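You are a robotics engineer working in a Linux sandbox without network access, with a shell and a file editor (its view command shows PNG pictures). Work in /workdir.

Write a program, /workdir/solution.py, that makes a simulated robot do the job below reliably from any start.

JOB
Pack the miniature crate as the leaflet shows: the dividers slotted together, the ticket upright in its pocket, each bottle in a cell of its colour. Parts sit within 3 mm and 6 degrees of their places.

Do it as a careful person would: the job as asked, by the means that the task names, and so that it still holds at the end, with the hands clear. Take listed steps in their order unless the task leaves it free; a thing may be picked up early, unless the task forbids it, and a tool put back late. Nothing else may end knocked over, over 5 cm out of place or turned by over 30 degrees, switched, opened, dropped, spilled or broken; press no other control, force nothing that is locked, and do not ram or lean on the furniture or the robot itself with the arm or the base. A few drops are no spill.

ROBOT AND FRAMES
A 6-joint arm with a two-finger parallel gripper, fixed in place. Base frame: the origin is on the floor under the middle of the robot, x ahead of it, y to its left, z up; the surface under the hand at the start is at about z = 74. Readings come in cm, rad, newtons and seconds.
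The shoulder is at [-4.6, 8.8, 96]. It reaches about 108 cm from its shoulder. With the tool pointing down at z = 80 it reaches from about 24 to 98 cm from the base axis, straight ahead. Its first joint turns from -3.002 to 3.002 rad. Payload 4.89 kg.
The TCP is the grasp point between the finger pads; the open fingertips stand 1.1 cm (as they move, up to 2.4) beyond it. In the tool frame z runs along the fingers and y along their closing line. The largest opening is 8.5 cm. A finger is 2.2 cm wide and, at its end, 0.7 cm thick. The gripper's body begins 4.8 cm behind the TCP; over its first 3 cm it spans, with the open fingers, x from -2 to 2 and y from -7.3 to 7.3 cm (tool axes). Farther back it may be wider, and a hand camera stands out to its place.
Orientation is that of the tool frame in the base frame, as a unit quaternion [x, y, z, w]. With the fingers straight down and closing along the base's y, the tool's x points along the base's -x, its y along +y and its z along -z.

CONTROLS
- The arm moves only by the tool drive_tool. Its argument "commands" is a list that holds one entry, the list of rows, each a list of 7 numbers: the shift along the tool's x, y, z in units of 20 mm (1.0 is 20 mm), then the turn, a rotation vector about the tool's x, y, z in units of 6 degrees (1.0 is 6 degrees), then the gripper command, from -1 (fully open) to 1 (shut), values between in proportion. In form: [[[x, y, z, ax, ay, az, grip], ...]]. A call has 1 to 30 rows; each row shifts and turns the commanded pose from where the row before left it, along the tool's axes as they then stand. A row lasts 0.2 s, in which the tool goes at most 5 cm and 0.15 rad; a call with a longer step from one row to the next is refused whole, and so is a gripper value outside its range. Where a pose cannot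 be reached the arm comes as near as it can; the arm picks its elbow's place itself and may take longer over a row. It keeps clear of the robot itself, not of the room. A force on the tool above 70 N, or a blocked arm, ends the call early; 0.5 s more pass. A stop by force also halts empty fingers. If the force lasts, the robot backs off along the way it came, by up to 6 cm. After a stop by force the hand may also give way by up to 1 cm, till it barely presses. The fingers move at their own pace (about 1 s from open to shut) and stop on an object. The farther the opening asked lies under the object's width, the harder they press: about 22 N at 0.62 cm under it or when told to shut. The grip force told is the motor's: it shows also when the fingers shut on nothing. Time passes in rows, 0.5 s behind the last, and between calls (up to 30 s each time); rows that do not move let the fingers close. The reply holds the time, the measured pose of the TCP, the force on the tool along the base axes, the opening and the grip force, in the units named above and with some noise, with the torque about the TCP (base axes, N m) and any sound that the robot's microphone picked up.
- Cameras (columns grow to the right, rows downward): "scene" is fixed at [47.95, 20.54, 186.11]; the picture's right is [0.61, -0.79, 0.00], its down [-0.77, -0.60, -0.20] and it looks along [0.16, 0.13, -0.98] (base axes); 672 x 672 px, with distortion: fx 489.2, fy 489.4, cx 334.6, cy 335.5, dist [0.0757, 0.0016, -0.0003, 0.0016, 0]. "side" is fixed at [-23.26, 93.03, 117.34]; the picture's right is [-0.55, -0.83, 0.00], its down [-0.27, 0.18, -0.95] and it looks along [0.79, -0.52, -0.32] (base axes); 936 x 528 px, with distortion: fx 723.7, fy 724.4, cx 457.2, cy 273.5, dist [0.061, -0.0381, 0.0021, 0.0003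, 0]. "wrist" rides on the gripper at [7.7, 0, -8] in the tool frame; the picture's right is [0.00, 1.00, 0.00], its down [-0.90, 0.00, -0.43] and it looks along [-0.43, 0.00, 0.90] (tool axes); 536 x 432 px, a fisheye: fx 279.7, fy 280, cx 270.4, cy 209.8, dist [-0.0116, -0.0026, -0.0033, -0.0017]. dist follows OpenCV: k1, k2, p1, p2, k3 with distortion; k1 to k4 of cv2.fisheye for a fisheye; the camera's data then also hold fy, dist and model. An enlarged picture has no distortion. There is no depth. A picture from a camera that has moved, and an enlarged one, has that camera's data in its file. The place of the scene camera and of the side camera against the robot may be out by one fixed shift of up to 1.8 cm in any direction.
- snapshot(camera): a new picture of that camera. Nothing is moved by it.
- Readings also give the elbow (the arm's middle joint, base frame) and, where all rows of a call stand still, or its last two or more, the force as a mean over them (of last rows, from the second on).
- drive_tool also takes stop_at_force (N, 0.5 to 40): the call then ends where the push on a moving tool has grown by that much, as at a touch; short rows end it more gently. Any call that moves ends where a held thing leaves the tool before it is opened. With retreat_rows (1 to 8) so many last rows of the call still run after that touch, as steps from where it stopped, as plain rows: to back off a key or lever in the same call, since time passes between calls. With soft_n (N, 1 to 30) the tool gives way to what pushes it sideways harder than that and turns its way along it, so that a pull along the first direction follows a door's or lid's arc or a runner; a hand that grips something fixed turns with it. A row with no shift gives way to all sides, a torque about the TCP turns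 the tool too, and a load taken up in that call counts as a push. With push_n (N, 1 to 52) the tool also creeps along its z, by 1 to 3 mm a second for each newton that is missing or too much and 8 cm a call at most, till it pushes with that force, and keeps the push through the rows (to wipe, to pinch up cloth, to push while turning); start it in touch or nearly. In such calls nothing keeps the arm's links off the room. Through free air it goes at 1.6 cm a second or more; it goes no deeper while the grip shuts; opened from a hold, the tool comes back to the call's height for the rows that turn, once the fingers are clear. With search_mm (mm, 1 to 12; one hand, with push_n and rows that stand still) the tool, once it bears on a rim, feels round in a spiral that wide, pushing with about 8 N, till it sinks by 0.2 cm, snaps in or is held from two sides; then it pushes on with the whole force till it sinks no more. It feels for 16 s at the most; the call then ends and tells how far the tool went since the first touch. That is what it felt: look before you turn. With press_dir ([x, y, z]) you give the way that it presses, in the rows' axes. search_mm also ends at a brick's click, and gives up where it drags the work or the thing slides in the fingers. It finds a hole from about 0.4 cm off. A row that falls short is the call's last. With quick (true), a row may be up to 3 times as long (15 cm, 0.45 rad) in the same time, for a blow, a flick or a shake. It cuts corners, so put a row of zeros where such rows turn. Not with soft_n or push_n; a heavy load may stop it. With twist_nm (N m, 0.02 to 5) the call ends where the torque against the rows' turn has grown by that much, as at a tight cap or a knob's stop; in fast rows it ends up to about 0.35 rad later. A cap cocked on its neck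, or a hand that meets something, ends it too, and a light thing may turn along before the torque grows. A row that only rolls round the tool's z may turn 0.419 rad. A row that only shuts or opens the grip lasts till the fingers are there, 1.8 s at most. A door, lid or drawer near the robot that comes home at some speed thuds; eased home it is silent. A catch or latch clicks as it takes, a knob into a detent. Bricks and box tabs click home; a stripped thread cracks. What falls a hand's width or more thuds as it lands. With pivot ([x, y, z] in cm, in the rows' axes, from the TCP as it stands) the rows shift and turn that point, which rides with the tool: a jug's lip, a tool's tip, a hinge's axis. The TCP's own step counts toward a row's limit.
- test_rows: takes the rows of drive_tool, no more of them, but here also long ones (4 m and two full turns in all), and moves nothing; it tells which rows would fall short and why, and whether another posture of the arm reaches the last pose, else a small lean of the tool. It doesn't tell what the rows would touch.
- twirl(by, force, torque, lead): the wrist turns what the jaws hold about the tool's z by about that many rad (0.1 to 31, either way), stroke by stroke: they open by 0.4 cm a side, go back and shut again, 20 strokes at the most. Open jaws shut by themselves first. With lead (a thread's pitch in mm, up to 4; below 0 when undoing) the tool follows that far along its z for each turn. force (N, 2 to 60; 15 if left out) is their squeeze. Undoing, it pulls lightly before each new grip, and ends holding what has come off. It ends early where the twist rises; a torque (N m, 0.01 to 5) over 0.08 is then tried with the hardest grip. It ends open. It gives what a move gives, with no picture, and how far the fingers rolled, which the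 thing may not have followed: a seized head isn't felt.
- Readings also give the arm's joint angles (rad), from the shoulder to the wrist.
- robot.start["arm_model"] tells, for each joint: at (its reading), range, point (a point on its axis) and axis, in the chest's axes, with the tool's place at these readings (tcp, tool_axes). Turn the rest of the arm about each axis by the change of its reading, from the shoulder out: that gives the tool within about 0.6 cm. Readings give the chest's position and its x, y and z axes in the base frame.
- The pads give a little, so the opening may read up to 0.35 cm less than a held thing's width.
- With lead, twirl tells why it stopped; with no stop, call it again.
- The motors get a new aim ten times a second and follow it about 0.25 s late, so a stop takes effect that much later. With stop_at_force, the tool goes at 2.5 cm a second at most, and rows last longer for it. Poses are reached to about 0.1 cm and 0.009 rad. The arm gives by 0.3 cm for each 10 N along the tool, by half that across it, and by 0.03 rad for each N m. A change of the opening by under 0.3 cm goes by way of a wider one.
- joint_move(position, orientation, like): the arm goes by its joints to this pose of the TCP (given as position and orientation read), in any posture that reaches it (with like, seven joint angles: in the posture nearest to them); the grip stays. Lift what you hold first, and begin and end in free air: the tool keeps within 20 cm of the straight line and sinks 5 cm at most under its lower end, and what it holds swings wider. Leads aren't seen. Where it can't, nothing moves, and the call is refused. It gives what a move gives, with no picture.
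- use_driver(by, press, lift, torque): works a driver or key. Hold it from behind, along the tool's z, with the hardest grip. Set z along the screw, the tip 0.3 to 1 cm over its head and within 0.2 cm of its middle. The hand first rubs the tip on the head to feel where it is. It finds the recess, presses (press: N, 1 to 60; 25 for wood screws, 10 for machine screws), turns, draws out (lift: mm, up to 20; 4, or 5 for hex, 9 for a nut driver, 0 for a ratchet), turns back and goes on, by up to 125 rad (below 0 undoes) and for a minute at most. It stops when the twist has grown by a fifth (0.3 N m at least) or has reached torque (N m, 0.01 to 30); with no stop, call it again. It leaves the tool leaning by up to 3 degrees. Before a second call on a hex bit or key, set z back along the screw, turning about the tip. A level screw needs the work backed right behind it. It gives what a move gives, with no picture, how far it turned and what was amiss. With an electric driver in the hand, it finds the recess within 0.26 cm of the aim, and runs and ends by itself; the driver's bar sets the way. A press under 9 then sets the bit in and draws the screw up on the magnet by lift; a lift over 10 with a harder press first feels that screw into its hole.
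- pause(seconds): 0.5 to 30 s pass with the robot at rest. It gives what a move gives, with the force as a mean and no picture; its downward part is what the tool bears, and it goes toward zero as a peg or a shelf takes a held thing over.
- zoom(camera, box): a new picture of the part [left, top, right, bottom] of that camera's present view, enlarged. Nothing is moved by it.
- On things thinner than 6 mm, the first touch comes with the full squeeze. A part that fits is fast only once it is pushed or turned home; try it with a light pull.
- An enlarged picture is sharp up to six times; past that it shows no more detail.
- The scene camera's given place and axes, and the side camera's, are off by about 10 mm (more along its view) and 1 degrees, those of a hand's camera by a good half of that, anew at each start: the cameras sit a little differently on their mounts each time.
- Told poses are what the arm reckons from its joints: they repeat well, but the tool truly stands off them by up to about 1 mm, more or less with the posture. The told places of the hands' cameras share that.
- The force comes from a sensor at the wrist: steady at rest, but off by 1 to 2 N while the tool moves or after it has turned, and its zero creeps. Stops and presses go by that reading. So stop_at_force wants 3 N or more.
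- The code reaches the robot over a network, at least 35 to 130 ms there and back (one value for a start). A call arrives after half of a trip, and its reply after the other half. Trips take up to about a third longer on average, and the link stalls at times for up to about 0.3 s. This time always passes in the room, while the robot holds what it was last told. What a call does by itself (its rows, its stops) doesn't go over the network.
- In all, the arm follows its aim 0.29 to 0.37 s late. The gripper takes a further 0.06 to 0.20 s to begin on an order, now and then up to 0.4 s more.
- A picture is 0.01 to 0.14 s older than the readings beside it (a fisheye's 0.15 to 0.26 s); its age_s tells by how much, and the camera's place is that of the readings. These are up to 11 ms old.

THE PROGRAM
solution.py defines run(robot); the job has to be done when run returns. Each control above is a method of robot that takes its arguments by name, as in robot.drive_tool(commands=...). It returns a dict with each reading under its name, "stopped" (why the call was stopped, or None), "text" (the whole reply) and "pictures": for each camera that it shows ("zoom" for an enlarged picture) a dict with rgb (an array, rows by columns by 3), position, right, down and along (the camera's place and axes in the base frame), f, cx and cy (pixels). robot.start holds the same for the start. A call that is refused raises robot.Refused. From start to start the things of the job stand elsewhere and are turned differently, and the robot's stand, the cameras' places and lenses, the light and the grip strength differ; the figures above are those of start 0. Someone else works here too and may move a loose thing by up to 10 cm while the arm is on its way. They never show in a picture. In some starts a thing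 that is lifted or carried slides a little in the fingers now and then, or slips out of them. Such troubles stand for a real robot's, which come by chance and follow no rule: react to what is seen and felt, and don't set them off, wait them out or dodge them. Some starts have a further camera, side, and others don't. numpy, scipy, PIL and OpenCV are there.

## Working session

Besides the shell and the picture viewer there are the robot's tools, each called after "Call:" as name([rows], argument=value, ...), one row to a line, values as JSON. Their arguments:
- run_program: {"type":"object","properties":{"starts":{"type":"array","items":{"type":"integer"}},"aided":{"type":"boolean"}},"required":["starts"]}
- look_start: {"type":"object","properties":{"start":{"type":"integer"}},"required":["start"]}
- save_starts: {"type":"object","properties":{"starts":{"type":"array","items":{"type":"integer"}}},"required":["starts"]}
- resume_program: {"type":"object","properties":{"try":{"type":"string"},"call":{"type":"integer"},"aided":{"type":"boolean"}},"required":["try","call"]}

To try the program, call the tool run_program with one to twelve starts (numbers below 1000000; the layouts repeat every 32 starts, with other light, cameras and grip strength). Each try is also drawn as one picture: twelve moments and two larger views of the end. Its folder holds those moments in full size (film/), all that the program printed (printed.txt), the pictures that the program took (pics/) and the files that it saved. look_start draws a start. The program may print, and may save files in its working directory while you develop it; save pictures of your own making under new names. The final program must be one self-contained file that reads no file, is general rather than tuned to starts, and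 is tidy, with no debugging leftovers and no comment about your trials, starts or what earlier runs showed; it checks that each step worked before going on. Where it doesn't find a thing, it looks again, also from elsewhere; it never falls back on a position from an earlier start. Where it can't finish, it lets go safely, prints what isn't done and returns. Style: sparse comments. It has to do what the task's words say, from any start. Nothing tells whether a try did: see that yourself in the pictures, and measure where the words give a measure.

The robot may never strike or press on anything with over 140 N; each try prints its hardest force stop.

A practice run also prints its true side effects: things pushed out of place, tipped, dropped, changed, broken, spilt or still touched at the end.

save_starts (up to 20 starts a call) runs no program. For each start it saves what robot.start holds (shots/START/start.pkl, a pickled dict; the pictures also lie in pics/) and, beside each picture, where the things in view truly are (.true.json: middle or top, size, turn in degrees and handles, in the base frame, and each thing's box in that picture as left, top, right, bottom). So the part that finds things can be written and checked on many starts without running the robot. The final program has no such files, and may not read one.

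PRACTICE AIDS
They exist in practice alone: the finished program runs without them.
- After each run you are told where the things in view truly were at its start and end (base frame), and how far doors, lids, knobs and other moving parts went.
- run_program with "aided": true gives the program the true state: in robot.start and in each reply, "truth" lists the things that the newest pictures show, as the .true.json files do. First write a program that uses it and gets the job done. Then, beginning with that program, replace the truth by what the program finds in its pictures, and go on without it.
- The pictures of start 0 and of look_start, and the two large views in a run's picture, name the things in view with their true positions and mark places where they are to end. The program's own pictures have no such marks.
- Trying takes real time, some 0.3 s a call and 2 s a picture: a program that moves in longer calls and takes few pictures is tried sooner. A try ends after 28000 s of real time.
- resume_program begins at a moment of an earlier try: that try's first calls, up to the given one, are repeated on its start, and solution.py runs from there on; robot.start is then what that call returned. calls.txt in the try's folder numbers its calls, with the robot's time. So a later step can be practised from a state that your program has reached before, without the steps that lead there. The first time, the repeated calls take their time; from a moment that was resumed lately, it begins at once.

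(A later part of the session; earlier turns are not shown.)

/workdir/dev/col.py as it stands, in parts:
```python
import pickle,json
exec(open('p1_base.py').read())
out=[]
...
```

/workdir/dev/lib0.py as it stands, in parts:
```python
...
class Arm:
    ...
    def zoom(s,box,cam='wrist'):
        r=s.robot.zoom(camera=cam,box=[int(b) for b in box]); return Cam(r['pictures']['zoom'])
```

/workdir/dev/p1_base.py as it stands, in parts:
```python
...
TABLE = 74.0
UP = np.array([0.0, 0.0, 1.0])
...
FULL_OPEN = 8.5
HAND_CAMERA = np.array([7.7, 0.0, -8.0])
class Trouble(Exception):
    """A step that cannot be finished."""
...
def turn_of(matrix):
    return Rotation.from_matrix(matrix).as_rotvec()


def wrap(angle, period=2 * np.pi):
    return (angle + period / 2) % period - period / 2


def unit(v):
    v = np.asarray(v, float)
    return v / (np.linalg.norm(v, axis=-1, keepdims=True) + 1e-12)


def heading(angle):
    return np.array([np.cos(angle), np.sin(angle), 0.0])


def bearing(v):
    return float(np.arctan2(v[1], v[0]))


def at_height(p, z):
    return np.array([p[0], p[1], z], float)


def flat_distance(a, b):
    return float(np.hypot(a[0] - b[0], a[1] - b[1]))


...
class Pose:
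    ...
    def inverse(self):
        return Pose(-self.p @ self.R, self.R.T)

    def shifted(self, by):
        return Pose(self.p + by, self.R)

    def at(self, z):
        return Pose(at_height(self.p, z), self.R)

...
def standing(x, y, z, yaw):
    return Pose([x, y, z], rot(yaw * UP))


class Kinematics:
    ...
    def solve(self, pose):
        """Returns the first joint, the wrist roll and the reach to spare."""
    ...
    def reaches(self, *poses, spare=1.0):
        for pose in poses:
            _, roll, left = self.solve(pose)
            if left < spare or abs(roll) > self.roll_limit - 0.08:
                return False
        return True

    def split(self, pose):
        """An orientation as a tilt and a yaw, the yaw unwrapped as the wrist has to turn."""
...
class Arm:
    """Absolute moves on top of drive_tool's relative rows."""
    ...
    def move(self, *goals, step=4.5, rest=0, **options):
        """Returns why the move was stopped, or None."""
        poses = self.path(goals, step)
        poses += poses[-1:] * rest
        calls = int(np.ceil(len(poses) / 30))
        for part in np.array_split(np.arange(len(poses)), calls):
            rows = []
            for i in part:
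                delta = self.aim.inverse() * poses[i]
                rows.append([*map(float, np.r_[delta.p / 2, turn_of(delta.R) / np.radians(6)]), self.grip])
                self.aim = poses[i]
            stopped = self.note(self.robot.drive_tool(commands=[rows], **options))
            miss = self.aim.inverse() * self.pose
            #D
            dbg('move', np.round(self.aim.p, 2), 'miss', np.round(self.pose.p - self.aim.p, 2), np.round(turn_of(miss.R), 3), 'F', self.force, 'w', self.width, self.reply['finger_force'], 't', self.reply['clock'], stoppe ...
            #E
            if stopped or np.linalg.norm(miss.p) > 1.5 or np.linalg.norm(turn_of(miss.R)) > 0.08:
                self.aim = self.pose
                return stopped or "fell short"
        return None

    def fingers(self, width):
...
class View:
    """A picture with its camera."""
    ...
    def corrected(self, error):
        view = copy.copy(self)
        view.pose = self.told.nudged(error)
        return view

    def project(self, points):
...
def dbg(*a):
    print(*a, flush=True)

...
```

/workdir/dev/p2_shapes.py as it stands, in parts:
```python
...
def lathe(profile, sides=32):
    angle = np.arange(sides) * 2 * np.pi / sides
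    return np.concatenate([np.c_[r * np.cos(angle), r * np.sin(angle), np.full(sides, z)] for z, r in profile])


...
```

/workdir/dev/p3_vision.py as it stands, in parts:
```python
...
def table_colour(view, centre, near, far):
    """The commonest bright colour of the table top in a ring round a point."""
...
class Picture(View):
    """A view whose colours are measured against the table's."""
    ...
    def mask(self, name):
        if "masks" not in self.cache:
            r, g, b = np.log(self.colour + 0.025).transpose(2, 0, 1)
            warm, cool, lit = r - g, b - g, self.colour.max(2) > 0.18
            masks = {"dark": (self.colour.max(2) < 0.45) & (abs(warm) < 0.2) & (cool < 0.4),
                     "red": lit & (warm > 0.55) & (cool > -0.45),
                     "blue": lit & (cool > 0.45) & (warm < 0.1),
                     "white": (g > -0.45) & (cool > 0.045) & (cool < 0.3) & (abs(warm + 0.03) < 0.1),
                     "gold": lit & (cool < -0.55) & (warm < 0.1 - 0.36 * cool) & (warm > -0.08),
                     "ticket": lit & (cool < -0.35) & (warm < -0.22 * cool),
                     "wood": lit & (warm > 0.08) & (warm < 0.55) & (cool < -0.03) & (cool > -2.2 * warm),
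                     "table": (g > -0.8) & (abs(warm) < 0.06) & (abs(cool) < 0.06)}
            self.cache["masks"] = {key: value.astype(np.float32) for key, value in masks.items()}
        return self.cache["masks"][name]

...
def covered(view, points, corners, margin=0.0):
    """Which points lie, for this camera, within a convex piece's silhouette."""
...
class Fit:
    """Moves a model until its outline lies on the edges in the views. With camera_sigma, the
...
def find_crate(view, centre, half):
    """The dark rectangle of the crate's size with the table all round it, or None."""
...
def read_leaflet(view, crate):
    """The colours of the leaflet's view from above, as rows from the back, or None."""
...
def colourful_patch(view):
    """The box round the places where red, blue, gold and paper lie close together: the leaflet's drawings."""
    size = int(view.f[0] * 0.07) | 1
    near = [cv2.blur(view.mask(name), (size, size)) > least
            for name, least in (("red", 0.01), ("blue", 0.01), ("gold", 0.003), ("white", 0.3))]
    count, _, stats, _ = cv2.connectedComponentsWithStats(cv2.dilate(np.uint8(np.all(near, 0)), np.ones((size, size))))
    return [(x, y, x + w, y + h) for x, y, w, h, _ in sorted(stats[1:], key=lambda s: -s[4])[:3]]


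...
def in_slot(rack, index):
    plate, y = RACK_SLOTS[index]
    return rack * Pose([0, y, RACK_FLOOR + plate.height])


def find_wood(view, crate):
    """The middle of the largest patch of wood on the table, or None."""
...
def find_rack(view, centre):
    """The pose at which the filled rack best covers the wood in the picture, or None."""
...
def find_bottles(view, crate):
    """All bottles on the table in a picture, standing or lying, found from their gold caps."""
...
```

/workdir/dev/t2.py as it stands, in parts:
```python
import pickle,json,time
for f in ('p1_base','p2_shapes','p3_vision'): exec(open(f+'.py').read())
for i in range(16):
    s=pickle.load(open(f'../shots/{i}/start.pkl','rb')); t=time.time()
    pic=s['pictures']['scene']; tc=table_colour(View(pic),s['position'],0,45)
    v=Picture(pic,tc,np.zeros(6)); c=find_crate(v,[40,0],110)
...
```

View /workdir/v/t3.png

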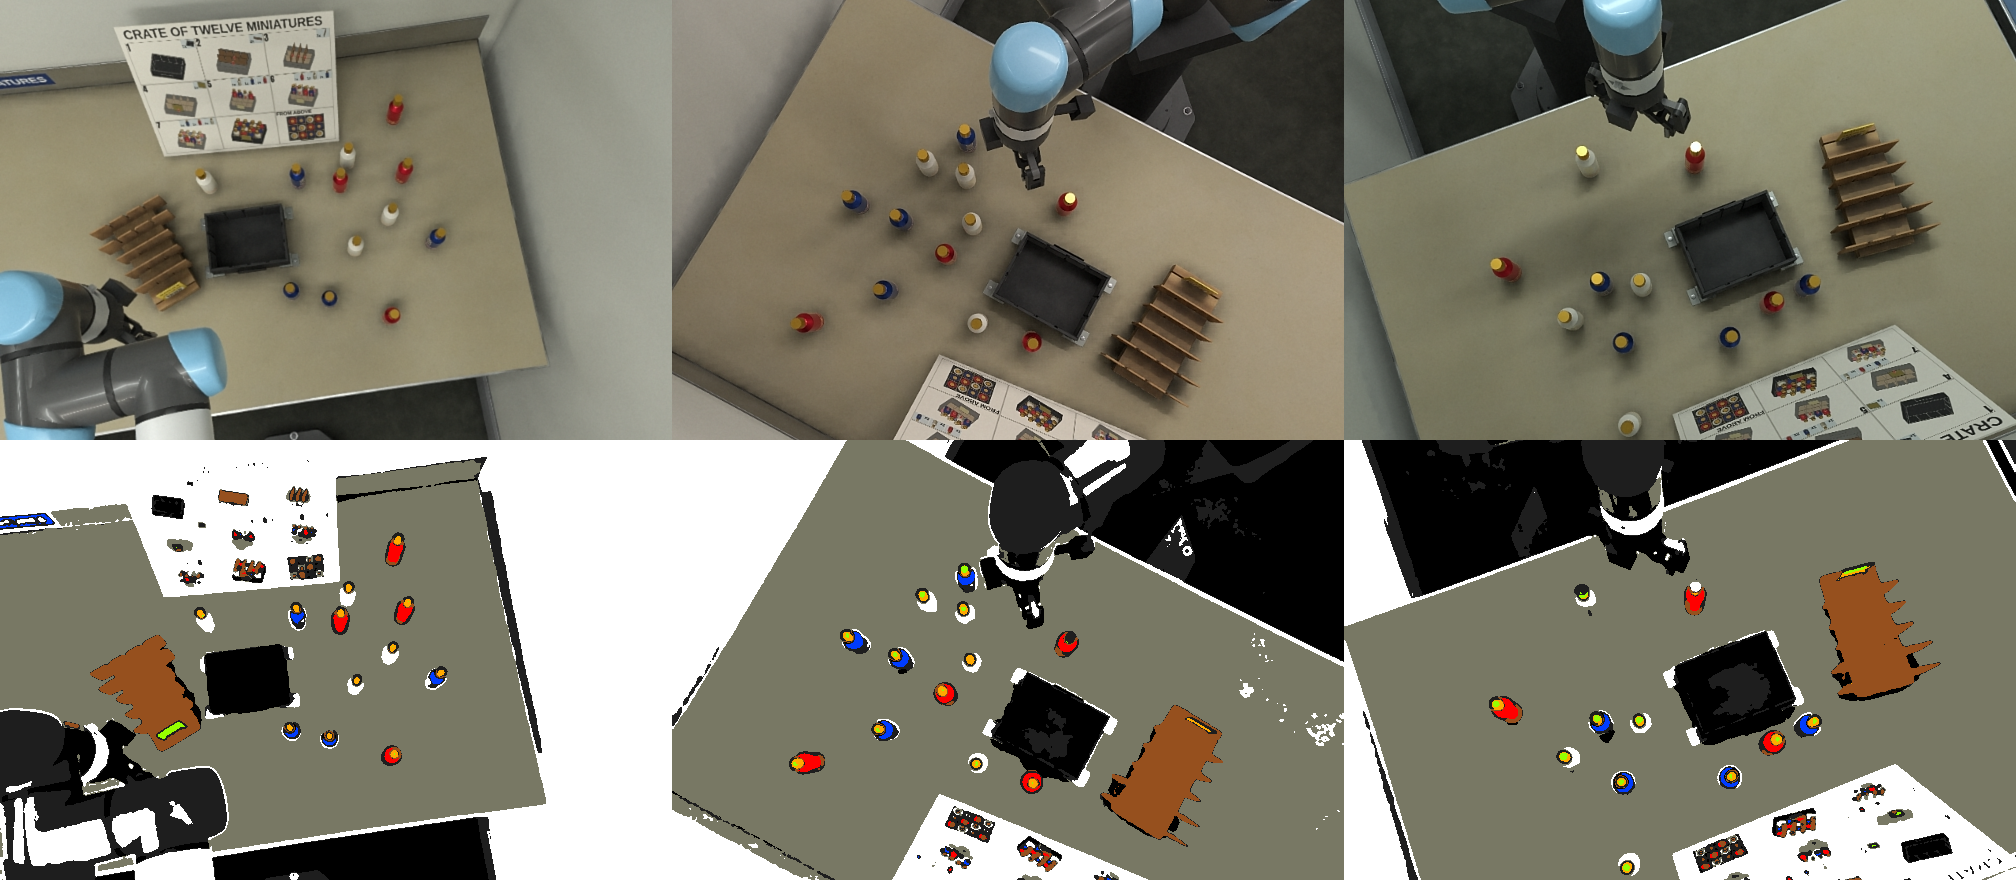

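```bash
cd /workdir/dev; python3 - <<'E'
s=open('p3_vision.py').read()
s=s.replace('''"dark": (self.colour.max(2) < 0.45) & (abs(warm) < 0.2) & (cool < 0.4),''','''"dark": (g < -0.45) & (abs(warm + 0.05) < 0.15) & (cool > 0.08) & (cool < 0.42),''')
s=s.replace('''"gold": lit & (cool < -0.55) & (warm < 0.1 - 0.36 * cool) & (warm > -0.08),''','''"gold": lit & (cool < -0.45) & (warm < 0.05 - 0.36 * cool) & (warm > -0.12) | glare,''')
s=s.replace('''            masks = {"dark"''','''            glare = (self.rgb[..., 0] > 248) & (self.rgb[..., 1] > 225) & (cool < 0.02)
            glare |= cv2.morphologyEx(np.uint8(self.rgb.min(2) > 215) & np.uint8(self.rgb[..., :2].min(2) > 250),
                                      cv2.MORPH_OPEN, np.ones((5, 5))) > 0
            masks = {"dark"''')
s=s.replace('"table": (g > -0.8)','"table": (g > -1.2)')
s=s.replace('''    size = int(view.f[0] * 0.07) | 1
    near = [cv2.blur(view.mask(name), (size, size)) > least
            for name, least in (("red", 0.01), ("blue", 0.01), ("gold", 0.003), ("white", 0.3))]
''','''    size = int(view.f[0] * 0.16) | 1
    near = [cv2.blur(view.mask(name), (size, size)) > least for name, least in (("red", 0.002), ("white", 0.25))]
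    near.append(cv2.blur(view.mask("table"), (size, size)) < 0.3)
''')
open('p3_vision.py','w').write(s)
E
python3 t2.py | grep -v "rack score"
cat > p4_job.py <<'E'


class Job:
    def __init__(self, robot):
        self.robot = robot
        self.arm = Arm(robot)
        self.kin = self.arm.kin
        self.plain = {name: View(picture) for name, picture in robot.start["pictures"].items()}
        self.mount = self.arm.pose.inverse() * self.plain["wrist"].told
        self.error = {name: np.zeros(6) for name in self.plain}
        self.table = {}
        self.crate = None

    # Looking

    def camera(self, name):
        view = self.plain[name]
        if name == "wrist":
            view.told = self.arm.pose * self.mount
        return view.corrected(self.error[name])

    def look(self, name="wrist", points=None, box=None):
        """A picture, enlarged to the given points or box if there are any."""
        if points is not None:
            pixels = self.camera(name).project(points)
            box = np.r_[pixels.min(0) - 6, pixels.max(0) + 6]
        if box is None:
            reply = self.robot.snapshot(camera=name)
            picture = reply["pictures"][name]
        else:
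            size = np.array(self.plain[name].rgb.shape[1::-1])
            half = np.maximum((np.array(box[2:]) - box[:2]) / 2, size[0] / 12)
            middle = np.clip((np.array(box[2:]) + box[:2]) / 2, 20, size - 20)
            box = np.r_[np.maximum(middle - half, 0), np.minimum(middle + half, size)]
            reply = self.robot.zoom(camera=name, box=[int(v) for v in box])
            picture = reply["pictures"]["zoom"]
        if name not in self.table:
            self.table[name] = table_colour(View(picture), self.crate.p, 13, 30)
        #D
        self.log_picture(name, reply, picture)
        #E
        return Picture(picture, self.table[name], self.error[name])

    #D
    def log_picture(self, name, reply, picture):
        import pickle
        self.count = getattr(self, 'count', 0) + 1
        self.truth = reply.get('truth')
        meta = dict(name=name, pic={k: v for k, v in picture.items()}, table=self.table[name], error=self.error[name].copy(),
                    tool=(self.arm.pose.p, self.arm.pose.R), width=self.arm.width, truth=self.truth, tag=getattr(self, 'tag', ''),
                    crate=None if self.crate is None else (self.crate.p, self.crate.R))
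        meta['pic']['rgb'] = None
        meta['sum'] = int(picture['rgb'].astype(np.int64).sum())
        pickle.dump(meta, open('meta_%03d.pkl' % self.count, 'wb'))
        dbg('  pic', self.count, name, meta['tag'], 't', reply.get('clock'))

    def log_truth(self, word, near):
        things = self.truth.get('things') if isinstance(self.truth, dict) else self.truth
        for t in things or []:
            if word in t['name'] and np.linalg.norm(np.array(t['centre']) - near) < 3:
                dbg('    truth', t['name'], t['centre'], 'off', np.round(np.array(t['centre']) - near, 2), 'yaw', t['yaw'], 'tilt', t['tilt'], t['size'])
    #E

    def travel(self, goal, height, **options):
        """Up to a height, across, and down to the goal."""
        here = self.arm.aim
        legs = [here.at(height)] if here.p[2] < height - 0.5 else []
        if goal.p[2] < height - 0.5:
            legs.append(goal.at(height))
        return self.arm.move(*legs, goal, **options)

    def eye_at(self, eye, yaw, lean=0.0):
        R = tool(yaw, lean)
        return Pose(eye - R @ HAND_CAMERA, R)

    def locate_crate(self):
        picture = self.robot.start["pictures"]["scene"]
        self.table["scene"] = table_colour(View(picture), self.arm.pose.p, 0, 45)
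        view = Picture(picture, self.table["scene"], np.zeros(6))
        crate = find_crate(view, [40, 0], 110)
        if crate.R[:, 1] @ crate.p < 0:
            crate = crate * standing(0, 0, 0, np.pi)
        self.crate = crate
        self.table["scene"] = table_colour(view, crate.p, 13, 30)
        self.first_scene = Picture(picture, self.table["scene"], np.zeros(6))

    def calibrate(self):
        back = self.crate.yaw + np.pi / 2
        self.travel(self.eye_at(self.crate([0, -3, 32]), back), 95, rest=1)
        view = self.look()
        crate = find_crate(view, self.crate.p, 25)
        crate = standing(*crate.p, self.crate.yaw + wrap(crate.yaw - self.crate.yaw, np.pi))
        flat = np.array([3, 3, 0, 0, 0, 0.2])
        crate = Fit([view], [(CRATE, "dark")], crate, flat, (1.5, 0.8, 0.5), crate_edges).pose
        views = []
        for turn, rise in ((0, 27), (0, 15.5), (1, 17), (-1, 17)):
            yaw = crate.yaw + np.pi / 2 + turn * np.pi / 2
            eye = crate([0, 0, RIM + rise]) - heading(yaw) * (CRATE_HALF[1 - abs(turn)] - 2.8)
            self.arm.move(self.eye_at(eye, yaw), rest=1)
            views.append(self.look(points=crate(CRATE[1::2] * [1.2, 1.25, 1])))
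            fit = Fit(views, [(CRATE, "dark")], crate, flat, (1.5, 0.8, 0.4, 0.2, 0.12), crate_edges,
                      np.array([0.5, 0.5, 1.0, 0.01, 0.01, 0.01]), self.error["wrist"])
            crate, self.error["wrist"] = fit.pose, fit.error
            dbg('calib', np.round(crate.p, 3), np.degrees(crate.yaw), np.round(fit.error, 4), fit.support, np.median(abs(fit.debug[1])))
        self.crate = crate

    def read_plan(self):
        self.arm.move(self.eye_at(self.crate([0, -8, 26]), self.crate.yaw + np.pi / 2, 0.6), rest=1)
        self.tag = 'leaflet'
        view = self.look()
        for patch in colourful_patch(view):
            self.plan = read_leaflet(self.look(box=patch), self.crate)
            dbg('plan', patch, self.plan)
            if self.plan:
                return
        self.plan = 'red blue white red blue white red blue white red blue white'.split()

    def locate_rack(self):
        centre = find_wood(self.first_scene, self.crate)
        yaw = bearing(centre - self.kin.foot)
        for back, lean in ((8, 0), (14, 0.15), (20, 0.35), (26, 0.55)):
            goal = self.eye_at(at_height(centre, TABLE + 30) - heading(yaw) * back, yaw, lean)
            if self.kin.reaches(goal, spare=2):
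                break
        self.arm.move(goal, rest=1)
        self.tag = 'rack'
        view = self.look(points=at_height(centre, TABLE) + lathe([(0, 16), (7, 16)]))
        self.rack = find_rack(view, centre)

    def plate_grip(self, plate, lean, flip):
        """The tool's pose in the plate's frame."""
        R = tool(np.pi * flip, lean)
        depth = (2.0 if plate is TICKET else 2.3) - 1.3 * abs(lean)
        along = np.sign(R[0, 2])
        x = along * (depth * np.tan(abs(lean)) + 1.1 / np.cos(lean) - 1.1 * np.cos(lean)) / 2
        if plate is TICKET:
            x = 1.55 * R[0, 0]
        return Pose(np.array([x, 0, -depth]) - 2.4 * R[:, 2], R)

    def plate_options(self, plate, source, targets):
        for lean in -np.radians(np.arange(0, 51, 5)):
            options = []
            for flip, target in itertools.product((0, 1), targets):
                grip = self.plate_grip(plate, lean, flip)
                a, b = source * grip, target * grip
                if self.kin.reaches(a, a.shifted(8 * UP), b, b.shifted(8 * UP), spare=1.5):
                    options.append((abs(self.kin.solve(a)[1] - self.kin.solve(b)[1]) + 0.2 * abs(self.kin.solve(a)[1]), grip, target))
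            if options:
                dbg('lean', np.degrees(lean))
                return min(options, key=lambda t: t[0])[1:]
        raise Trouble("out of reach")

    def put_plate(self, index, seat):
        plate = RACK_SLOTS[index][0]
        arm = self.arm
        source = in_slot(self.rack, index)
        targets = [seat] if plate is TICKET else [seat, seat * standing(0, 0, 0, np.pi)]
        grip, target = self.plate_options(plate, source, targets)
        arm.grip = -0.2
        self.travel((source * grip).shifted(7 * UP), 89, rest=1)
        self.tag = plate.name + ' hover'
        view = self.look(points=source(plate.corners * [1.15, 10, 1]))
        fit = Fit([view], plate.pieces, source, np.array([1.0, 0.6, 0.03, 0.02, 0, 0.04]), (1.0, 0.8, 0.6, 0.3, 0.15))
        source = fit.pose
        dbg('plate', plate.name, np.round(fit.shift, 3), fit.support, np.round(source.p, 2), np.degrees(source.yaw))
        self.log_truth(plate.name, source([0, 0, -plate.height / 2]))
        source = standing(*source.p, source.yaw)
        grasp = source * grip
        arm.grip = 1 - 2 * 2.0 / FULL_OPEN
        arm.move(grasp.shifted(3.2 * UP))
        arm.move(grasp, step=0.5, stop_at_force=6)
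        arm.fingers(0)
        held = arm.pose.inverse() * source
        self.tag = plate.name + ' gripped'
        self.look(box=[170, 0, 370, 330])
        self.log_truth(plate.name, source([0, 0, -plate.height / 2]))
        arm.move(grasp.shifted(2.5 * UP), step=1.0)
        above = target.shifted((plate.height + 0.8) * UP) * held.inverse()
        self.travel(above, max(above.p[2], grasp.p[2] + 7.5), rest=1)
        self.tag = plate.name + ' above'
        self.look(box=[170, 0, 370, 330])
        self.log_truth(plate.name, (arm.pose * held)([0, 0, -plate.height / 2]))
        self.look("scene", points=(arm.pose * held)(plate.corners * [1.4, 30, 1.3]))
        arm.move(target.shifted(-0.05 * UP) * held.inverse(), step=0.4, stop_at_force=8)
        dbg('gap', (arm.pose * held).p - target.p)
        arm.fingers(1.6)
        arm.move(arm.aim.shifted(7 * UP), rest=1)
        self.tag = plate.name + ' placed'
        self.look(points=self.crate(CRATE * [1.1, 1.2, 1.3]))
        self.log_truth(plate.name, target([0, 0, -plate.height / 2]))

    def bottle_grip(self, lean):
        R = tool(0, lean)
        return Pose(np.array([0, 0, BOTTLE_H - 1.1]) - 1.4 * R[:, 2], R)

    def put_bottle(self, bottle, cell):
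        arm = self.arm
        out = bearing(bottle.pose.p - self.kin.foot)
        back = self.crate.yaw + np.pi / 2
        for lean in -np.radians(np.arange(0, 56, 5)):
            grip = self.bottle_grip(lean)
            yaw = out if lean == 0 else out + np.pi - 0.4
            a = standing(*bottle.pose.p, yaw) * grip
            if self.kin.reaches(a, a.shifted(11 * UP), spare=1.0):
                break
        dbg('bottle', bottle.colour, np.round(bottle.pose.p, 1), 'lean', np.degrees(lean))
        arm.grip = -0.3
        self.travel(a.shifted(7 * UP), 92, rest=1)
        self.tag = 'bottle hover'
        view = self.look(points=bottle.pose.p + lathe([(0, 5), (10, 5)]))
        near = [b for b in find_bottles(view, self.crate) if b.colour == bottle.colour]
        if not near:
            dbg('NOT FOUND')
            near = [b for b in find_bottles(self.look(), self.crate) if b.colour == bottle.colour]
            if not near:
                return
        bottle = min(near, key=lambda b: flat_distance(b.middle, bottle.middle))
        fit = Fit([view], bottle.pieces, bottle.pose, np.array([1, 1, 0, 0, 0, 0]), (0.6, 0.3, 0.15),
                  lambda view, pose, points, tint: (tint == "gold") | ~covered(view, points, pose(CAP), 0.1))
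        dbg('fit', bottle.score, np.round(fit.shift, 2), fit.support)
        self.log_truth(bottle.colour, fit.pose([0, 0, 4.9]))
        source = standing(*fit.pose.p, yaw)
        grasp = source * grip
        arm.grip = 1 - 2 * 3.8 / FULL_OPEN
        arm.move(grasp.shifted(3 * UP))
        arm.move(grasp, step=0.5, stop_at_force=6)
        arm.fingers(0)
        held = arm.pose.inverse() * source
        self.tag = 'bottle gripped'
        self.look(points=source(np.r_[BODY, CAP] * [1.3, 1.3, 1.05]))
        target = standing(*cell, back if lean == 0 else back + np.pi - 0.7)
        above = target.shifted(10.3 * UP) * held.inverse()
        self.travel(above, above.p[2] + 0.6, rest=1)
        self.tag = 'bottle above'
        self.look(points=(arm.pose * held)(np.r_[BODY, CAP] * [1.3, 1.3, 1.05]))
        self.log_truth(bottle.colour, (arm.pose * held)([0, 0, 4.9]))
        arm.move(target.shifted(7.0 * UP) * held.inverse(), step=1.5)
        arm.move(target.shifted(-0.05 * UP) * held.inverse(), step=0.5, stop_at_force=6)
        dbg('gap', (arm.pose * held).p - target.p)
        arm.fingers(2.9)
        arm.move(arm.aim.shifted(8 * UP), rest=1)
        self.tag = 'bottle placed'
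        self.look(points=self.crate(CRATE * [1.1, 1.2, 1.8]))
        self.log_truth(bottle.colour, target([0, 0, 4.9]))

    def run(self):
        self.locate_crate()
        rough = self.crate
        self.calibrate()
        self.read_plan()
        self.locate_rack()
        crate = self.crate
        top = FLOOR + LONG.height
        self.put_plate(4, crate * standing(0, PITCH / 2, top, 0))
        self.put_plate(5, crate * standing(0, -PITCH / 2, top, 0))
        for index, x in ((3, 0), (2, PITCH), (1, -PITCH)):
            self.put_plate(index, crate * standing(x, 0, top, np.pi / 2))
        self.put_plate(0, crate * standing(0, POCKET_Y, POCKET_FLOOR + TICKET.height, 0))
        self.arm.move(Pose([30, 30, 100], tool(0.8)))
        self.tag = 'survey'
        bottles = find_bottles(self.look("scene", points=rough(box((-25, 55), (-22, 32), (0, 10)))), rough)
        dbg('bottles', len(bottles))
        for b in bottles:
            b.pose = b.pose.shifted(crate.p - rough.p)
        for i, colour in enumerate(self.plan):
            cell = crate([(i % 4 - 1.5) * PITCH, (1 - i // 4) * PITCH, FLOOR])
            mine = [b for b in bottles if b.colour == colour]
            if mine:
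                bottle = min(mine, key=lambda b: flat_distance(b.middle, self.kin.foot))
                bottles.remove(bottle)
                self.put_bottle(bottle, cell)


def run(robot):
    Job(robot).run()
E
python3 - <<'E'
s=open('p1_base.py').read()
s=s.replace('''            if stopped or np.linalg.norm(miss.p) > 1.5 or np.linalg.norm(turn_of(miss.R)) > 0.08:
                self.aim = self.pose
                return stopped or "fell short"
''','''            if stopped and "row's line" in stopped:
                way = unit(self.aim.p - begin.p)
                self.aim = self.aim.shifted(way * (way @ (self.pose.p - self.aim.p)))
                return stopped
            if stopped or np.linalg.norm(miss.p) > 1.5 or np.linalg.norm(turn_of(miss.R)) > 0.08:
                self.aim = self.pose
                return stopped or "fell short"
''').replace("            rows = []\n","            rows, begin = [], self.aim\n")
open('p1_base.py','w').write(s)
E
cat > build.py <<'E'
import sys,re
src=''.join(open(f'/workdir/dev/{f}.py').read() for f in ('p1_base','p2_shapes','p3_vision','p4_job'))
if 'final' in sys.argv:
    src=re.sub(r'(?ms)^ *#D\n.*?^ *#E\n','',src)
    src=re.sub(r'(?m)^ *(dbg\(|self\.tag = |self\.log_truth\().*\n','',src)
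    src=re.sub(r'\n{4,}','\n\n\n',src)
    src=re.sub(r'\n\n\n(    +\S)',r'\n\n\1',src)
open('/workdir/solution.py','w').write(src)
compile(src,'solution.py','exec')
print(len(src.splitlines()),'lines')
E
python3 build.py
```

```text
0 [6. 6. 5.] [56.5 52.5] -48 rack true [39.1 66.7] -21.0 n 12 [4, 4, 4] lying 0 maxerr 2.9 minscore 0.44 far 107 gap 6.2 [156, 95, 366, 253] [0.8 0.3 0.4]
1 [6. 6. 5.] [44.5 54. ] -48 rack true [32.1 76.8] -29.0 n 12 [4, 4, 4] lying 0 maxerr 1.6 minscore 0.61 far 90 gap 7.0 [54, 376, 354, 640] [0.8 0.3 0.2]
2 [-11.  -9.  -7.] [40.5 69. ] -48 rack true [28.4 84.9] -62.0 n 12 [4, 4, 4] lying 0 maxerr 3.3 minscore 0.64 far 98 gap 7.7 [293, 21, 541, 237] [0.8 0.3 0.4]
3 [-4. -3. -2.] [54.5 52.5] -48 rack true [29.8 67.8] -16.0 n 12 [4, 4, 4] lying 0 maxerr 1.0 minscore 0.62 far 96 gap 5.6 [134, 30, 434, 230] [0.8 0.3 0.4]
4 [3. 3. 3.] [40. 64.] -42 rack true [20.3 88.5] -44.0 n 12 [4, 4, 4] lying 0 maxerr 2.2 minscore 0.57 far 92 gap 7.0 [44, 135, 262, 440] [0.8 0.3 0.4]
5 [13. 13. 10.] [51.5 55.5] -42 rack true [25.1 68.2] -46.0 n 12 [4, 4, 4] lying 0 maxerr 1.1 minscore 0.67 far 98 gap 7.5 [326, 41, 666, 312] [0.8 0.3 0.4]
6 [-5. -4. -4.] [52.5 54.5] -48 rack true [35.5 74.8] -27.0 n 12 [4, 4, 4] lying 0 maxerr 2.4 minscore 0.69 far 92 gap 6.6 [278, 12, 610, 248] [0.8 0.3 0.4]
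7 [1. 1. 1.] [46.  50.5] -48 rack true [25.7 62.6] -48.0 n 12 [4, 4, 4] lying 0 maxerr 2.8 minscore 0.66 far 95 gap 7.1 [193, 426, 503, 622] [0.8 0.3 0.4]
8 [-15. -14. -11.] [39. 55.] -48 rack true [26.4 77.6] -21.0 n 11 [3, 4, 4] lying 0 maxerr 12.0 minscore 0.71 far 88 gap 7.1 [192, 10, 567, 243] [0.8 0.3 0.2]
9 [-10.  -9.  -7.] [48.5 53. ] -48 rack true [24.5 64.2] -25.0 n 12 [4, 4, 4] lying 0 maxerr 1.9 minscore 0.68 far 101 gap 6.9 [324, 68, 600, 286] [0.8 0.3 0.3]
10 [-6. -5. -3.] [53.  55.5] -48 rack true [35. 75.] -40.0 n 12 [4, 4, 4] lying 0 maxerr 2.5 minscore 0.67 far 90 gap 6.1 [172, 29, 505, 259] [0.8 0.3 0.4]
11 [3. 3. 2.] [48.  58.5] -42 rack true [22.1 70.8] -35.0 n 12 [4, 4, 4] lying 0 maxerr 1.3 minscore 0.62 far 103 gap 5.8 [258, 105, 523, 285] [0.8 0.3 0.5]
12 [7. 7. 6.] [48.  59.5] -48 rack true [33.9 77.5] -19.0 n 12 [4, 4, 4] lying 0 maxerr 0.7 minscore 0.57 far 93 gap 7.0 [92, 85, 348, 322] [0.8 0.3 0.3]
13 [-6. -5. -4.] [49.5 52. ] -48 rack true [38.1 73.4] -55.0 n 12 [4, 4, 4] lying 0 maxerr 2.4 minscore 0.63 far 92 gap 7.7 [197, 33, 516, 253] [0.8 0.3 0.4]
14 [-5. -5. -4.] [47.5 65.5] -48 rack true [28.1 79.2] -42.0 n 12 [4, 4, 4] lying 0 maxerr 0.5 minscore 0.64 far 96 gap 6.3 [26, 19, 332, 303] [0.8 0.3 0.2]
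15 [-0. -0. -0.] [40.5 59. ] -42 rack true [21.4 77. ] -52.0 n 10 [3, 4, 3] lying 0 maxerr 29.1 minscore 0.67 far 92 gap 6.8 [318, 393, 614, 624] [0.8 0.3 0.3]
955 lines
```

Call:
run_program(starts=[1], aided=true)

```text
start 1: the program ran to its end; ended at 436 s after 258 calls; force stops 0; side effects: none; picture: runs/007_start1/film.png
truly, at the start (base frame, cm): long divider middle [35.0, 82.0, 77.6], turned -29.0 degrees; long divider middle [36.9, 85.5, 77.6], turned -29.0 degrees; short divider middle [29.2, 71.5, 77.6], turned -29.0 degrees; short divider middle [31.2, 75.0, 77.6], turned -29.0 degrees; short divider middle [33.1, 78.5, 77.6], turned -29.0 degrees; batch ticket middle [27.3, 68.1, 77.9], turned -29.0 degrees; round red miniature middle [61.2, 24.6, 78.9], turned 166.0 degrees; round blue miniature middle [50.9, 39.4, 78.9], turned -111.0 degrees; round white miniature middle [66.1, 31.7, 78.9], turned 102.0 degrees; round red miniature middle [56.0, 66.4, 78.9], turned -135.0 degrees; round blue miniature middle [44.0, 32.7, 78.9], turned 155.0 degrees; round white miniature middle [78.5, 54.6, 78.9], turned 159.0 degrees; round red miniature middle [59.0, 60.2, 78.9], turned -30.0 degrees; round blue miniature middle [84.2, 29.5, 78.9], turned 155.0 degrees; round white miniature middle [73.9, 17.9, 78.9], turned 148.0 degrees; round red miniature middle [76.5, 45.5, 78.9], turned -158.0 degrees
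truly, at the end (base frame, cm): long divider middle [45.5, 57.0, 77.4], turned -45.0 degrees; long divider middle [42.6, 54.1, 77.4], turned -45.0 degrees; short divider middle [41.1, 58.4, 77.4], turned 45.0 degrees; short divider middle [46.9, 52.6, 77.4], turned -135.0 degrees; short divider middle [44.0, 55.6, 77.4], turned -135.0 degrees; batch ticket middle [40.1, 49.8, 79.7], turned -45.0 degrees; round red miniature middle [42.7, 62.8, 79.3], turned -174.0 degrees; round blue miniature middle [39.7, 60.0, 79.3], turned -109.0 degrees; round white miniature middle [48.4, 57.0, 79.3], turned 118.0 degrees; round red miniature middle [45.4, 54.2, 79.3], turned -144.0 degrees; round blue miniature middle [45.5, 60.0, 79.3], turned 159.0 degrees; round white miniature middle [45.3, 48.4, 79.3], turned 149.0 degrees; round red miniature middle [51.3, 54.1, 79.3], turned -35.0 degrees; round blue miniature middle [42.4, 51.2, 79.3], turned 179.0 degrees; round white miniature middle [42.5, 57.1, 79.3], turned 178.0 degrees; round red miniature middle [39.6, 54.2, 79.3], turned -146.0 degrees
03 -0.     0.001] F [ 0.4  0.3 -0.5] w 1.89 32.6 t 404.6   
move [42.44 50.84 84.25] miss [-0.29  0.1   0.05] [-0.003 -0.     0.001] F [-0.4  0.   0.1] w 1.89 33.3 t 409.0 stopped in row 17: the force on the tool changed by as much as was asked; the commanded pose now lies on the row's line, as far along as the tool got {'stop_at_force': 6} stopped in row 17: the force on the tool changed by as much as was asked; the commanded pose now lies on the row's line, as far along as the tool got
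gap [-3.12988187e-01  1.25915241e-01 -5.20432325e-05]
fingers 2.9 -> 2.89 0.0 F [-0.5  0.  -0.1] t 410.1  mean force: [-0.46, 0.08, -0.15]
move [42.44 50.84 92.3 ] miss [-0.28  0.14  0.02] [-0.003 -0.     0.001] F [-0.7  0.2 -1.2] w 2.89 0.1 t 411.4   
  pic 83 wrist bottle placed t None
    truth round blue miniature [42.4, 51.2, 79.3] off [-0.41  0.09 -0.  ] yaw 179.0 tilt 0 [3.5, 3.5, 9.8]
bottle white [78.3 54.7 74. ] lean -10.0
move [78.02 54.6  91.08] miss [-0.29  0.01 -0.03] [-0.001 -0.003  0.004] F [-0.8 -1.4 -0.5] w 5.48 0.1 t 417.1   
  pic 84 wrist bottle hover t None
fit 0.7847595 [0.07 0.02 0.   0.   0.   0.  ] 0.6730769230769231
    truth round white miniature [78.5, 54.6, 78.9] off [-0.11  0.08  0.  ] yaw 159.0 tilt 0 [3.5, 3.5, 9.8]
move [78.38 54.46 87.08] miss [-0.33 -0.03 -0.04] [-0.002 -0.003  0.006] F [-1.2 -0.9 -0.2] w 3.81 0.1 t 418.8   
move [78.38 54.46 84.08] miss [-0.33 -0.03 -0.01] [-0.002 -0.003  0.006] F [-0.2 -0.7 -0.3] w 3.81 0.1 t 421.1  {'stop_at_force': 6} 
fingers 0 -> 1.97 32.8 F [ 0.  -1.1 -0.3] t 422.7  mean force: [-0.2, -0.83, -0.36]
  pic 85 wrist bottle gripped t None
move [45.11 48.19 94.77] miss [-0.36  0.16 -0.03] [ 0.006 -0.001  0.003] F [ 0.2 -1.  -1.2] w 1.97 32.3 t 427.0   
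  pic 86 wrist bottle above t None
    truth round white miniature [45.3, 48.4, 89.6] off [-0.01  0.02  0.03] yaw 149.0 tilt 0 [3.5, 3.5, 9.8]
move [45.11 48.19 91.47] miss [-0.33  0.18 -0.03] [0.006 0.001 0.003] F [ 0.3 -0.8 -0.7] w 1.97 32.6 t 428.8   
move [45.11 48.19 84.42] miss [-0.39  0.12  0.05] [0.004 0.003 0.003] F [0.8 0.  0. ] w 1.97 32.9 t 433.0  {'stop_at_force': 6} 
gap [-0.36784977  0.16301361  0.00165969]
fingers 2.9 -> 2.92 0.1 F [-0.1  0.5  0. ] t 434.3  mean force: [0.05, 0.35, 0.16]
move [45.11 48.19 92.42] miss [-0.37  0.1  -0.04] [0.004 0.003 0.003] F [-0.2  0.2 -0.5] w 2.92 0.1 t 435.8   
  pic 87 wrist bottle placed t None
    truth round white miniature [45.3, 48.4, 79.3] off [-0.39  0.21 -0.  ] yaw 149.0 tilt 0 [3.5, 3.5, 9.8]
```

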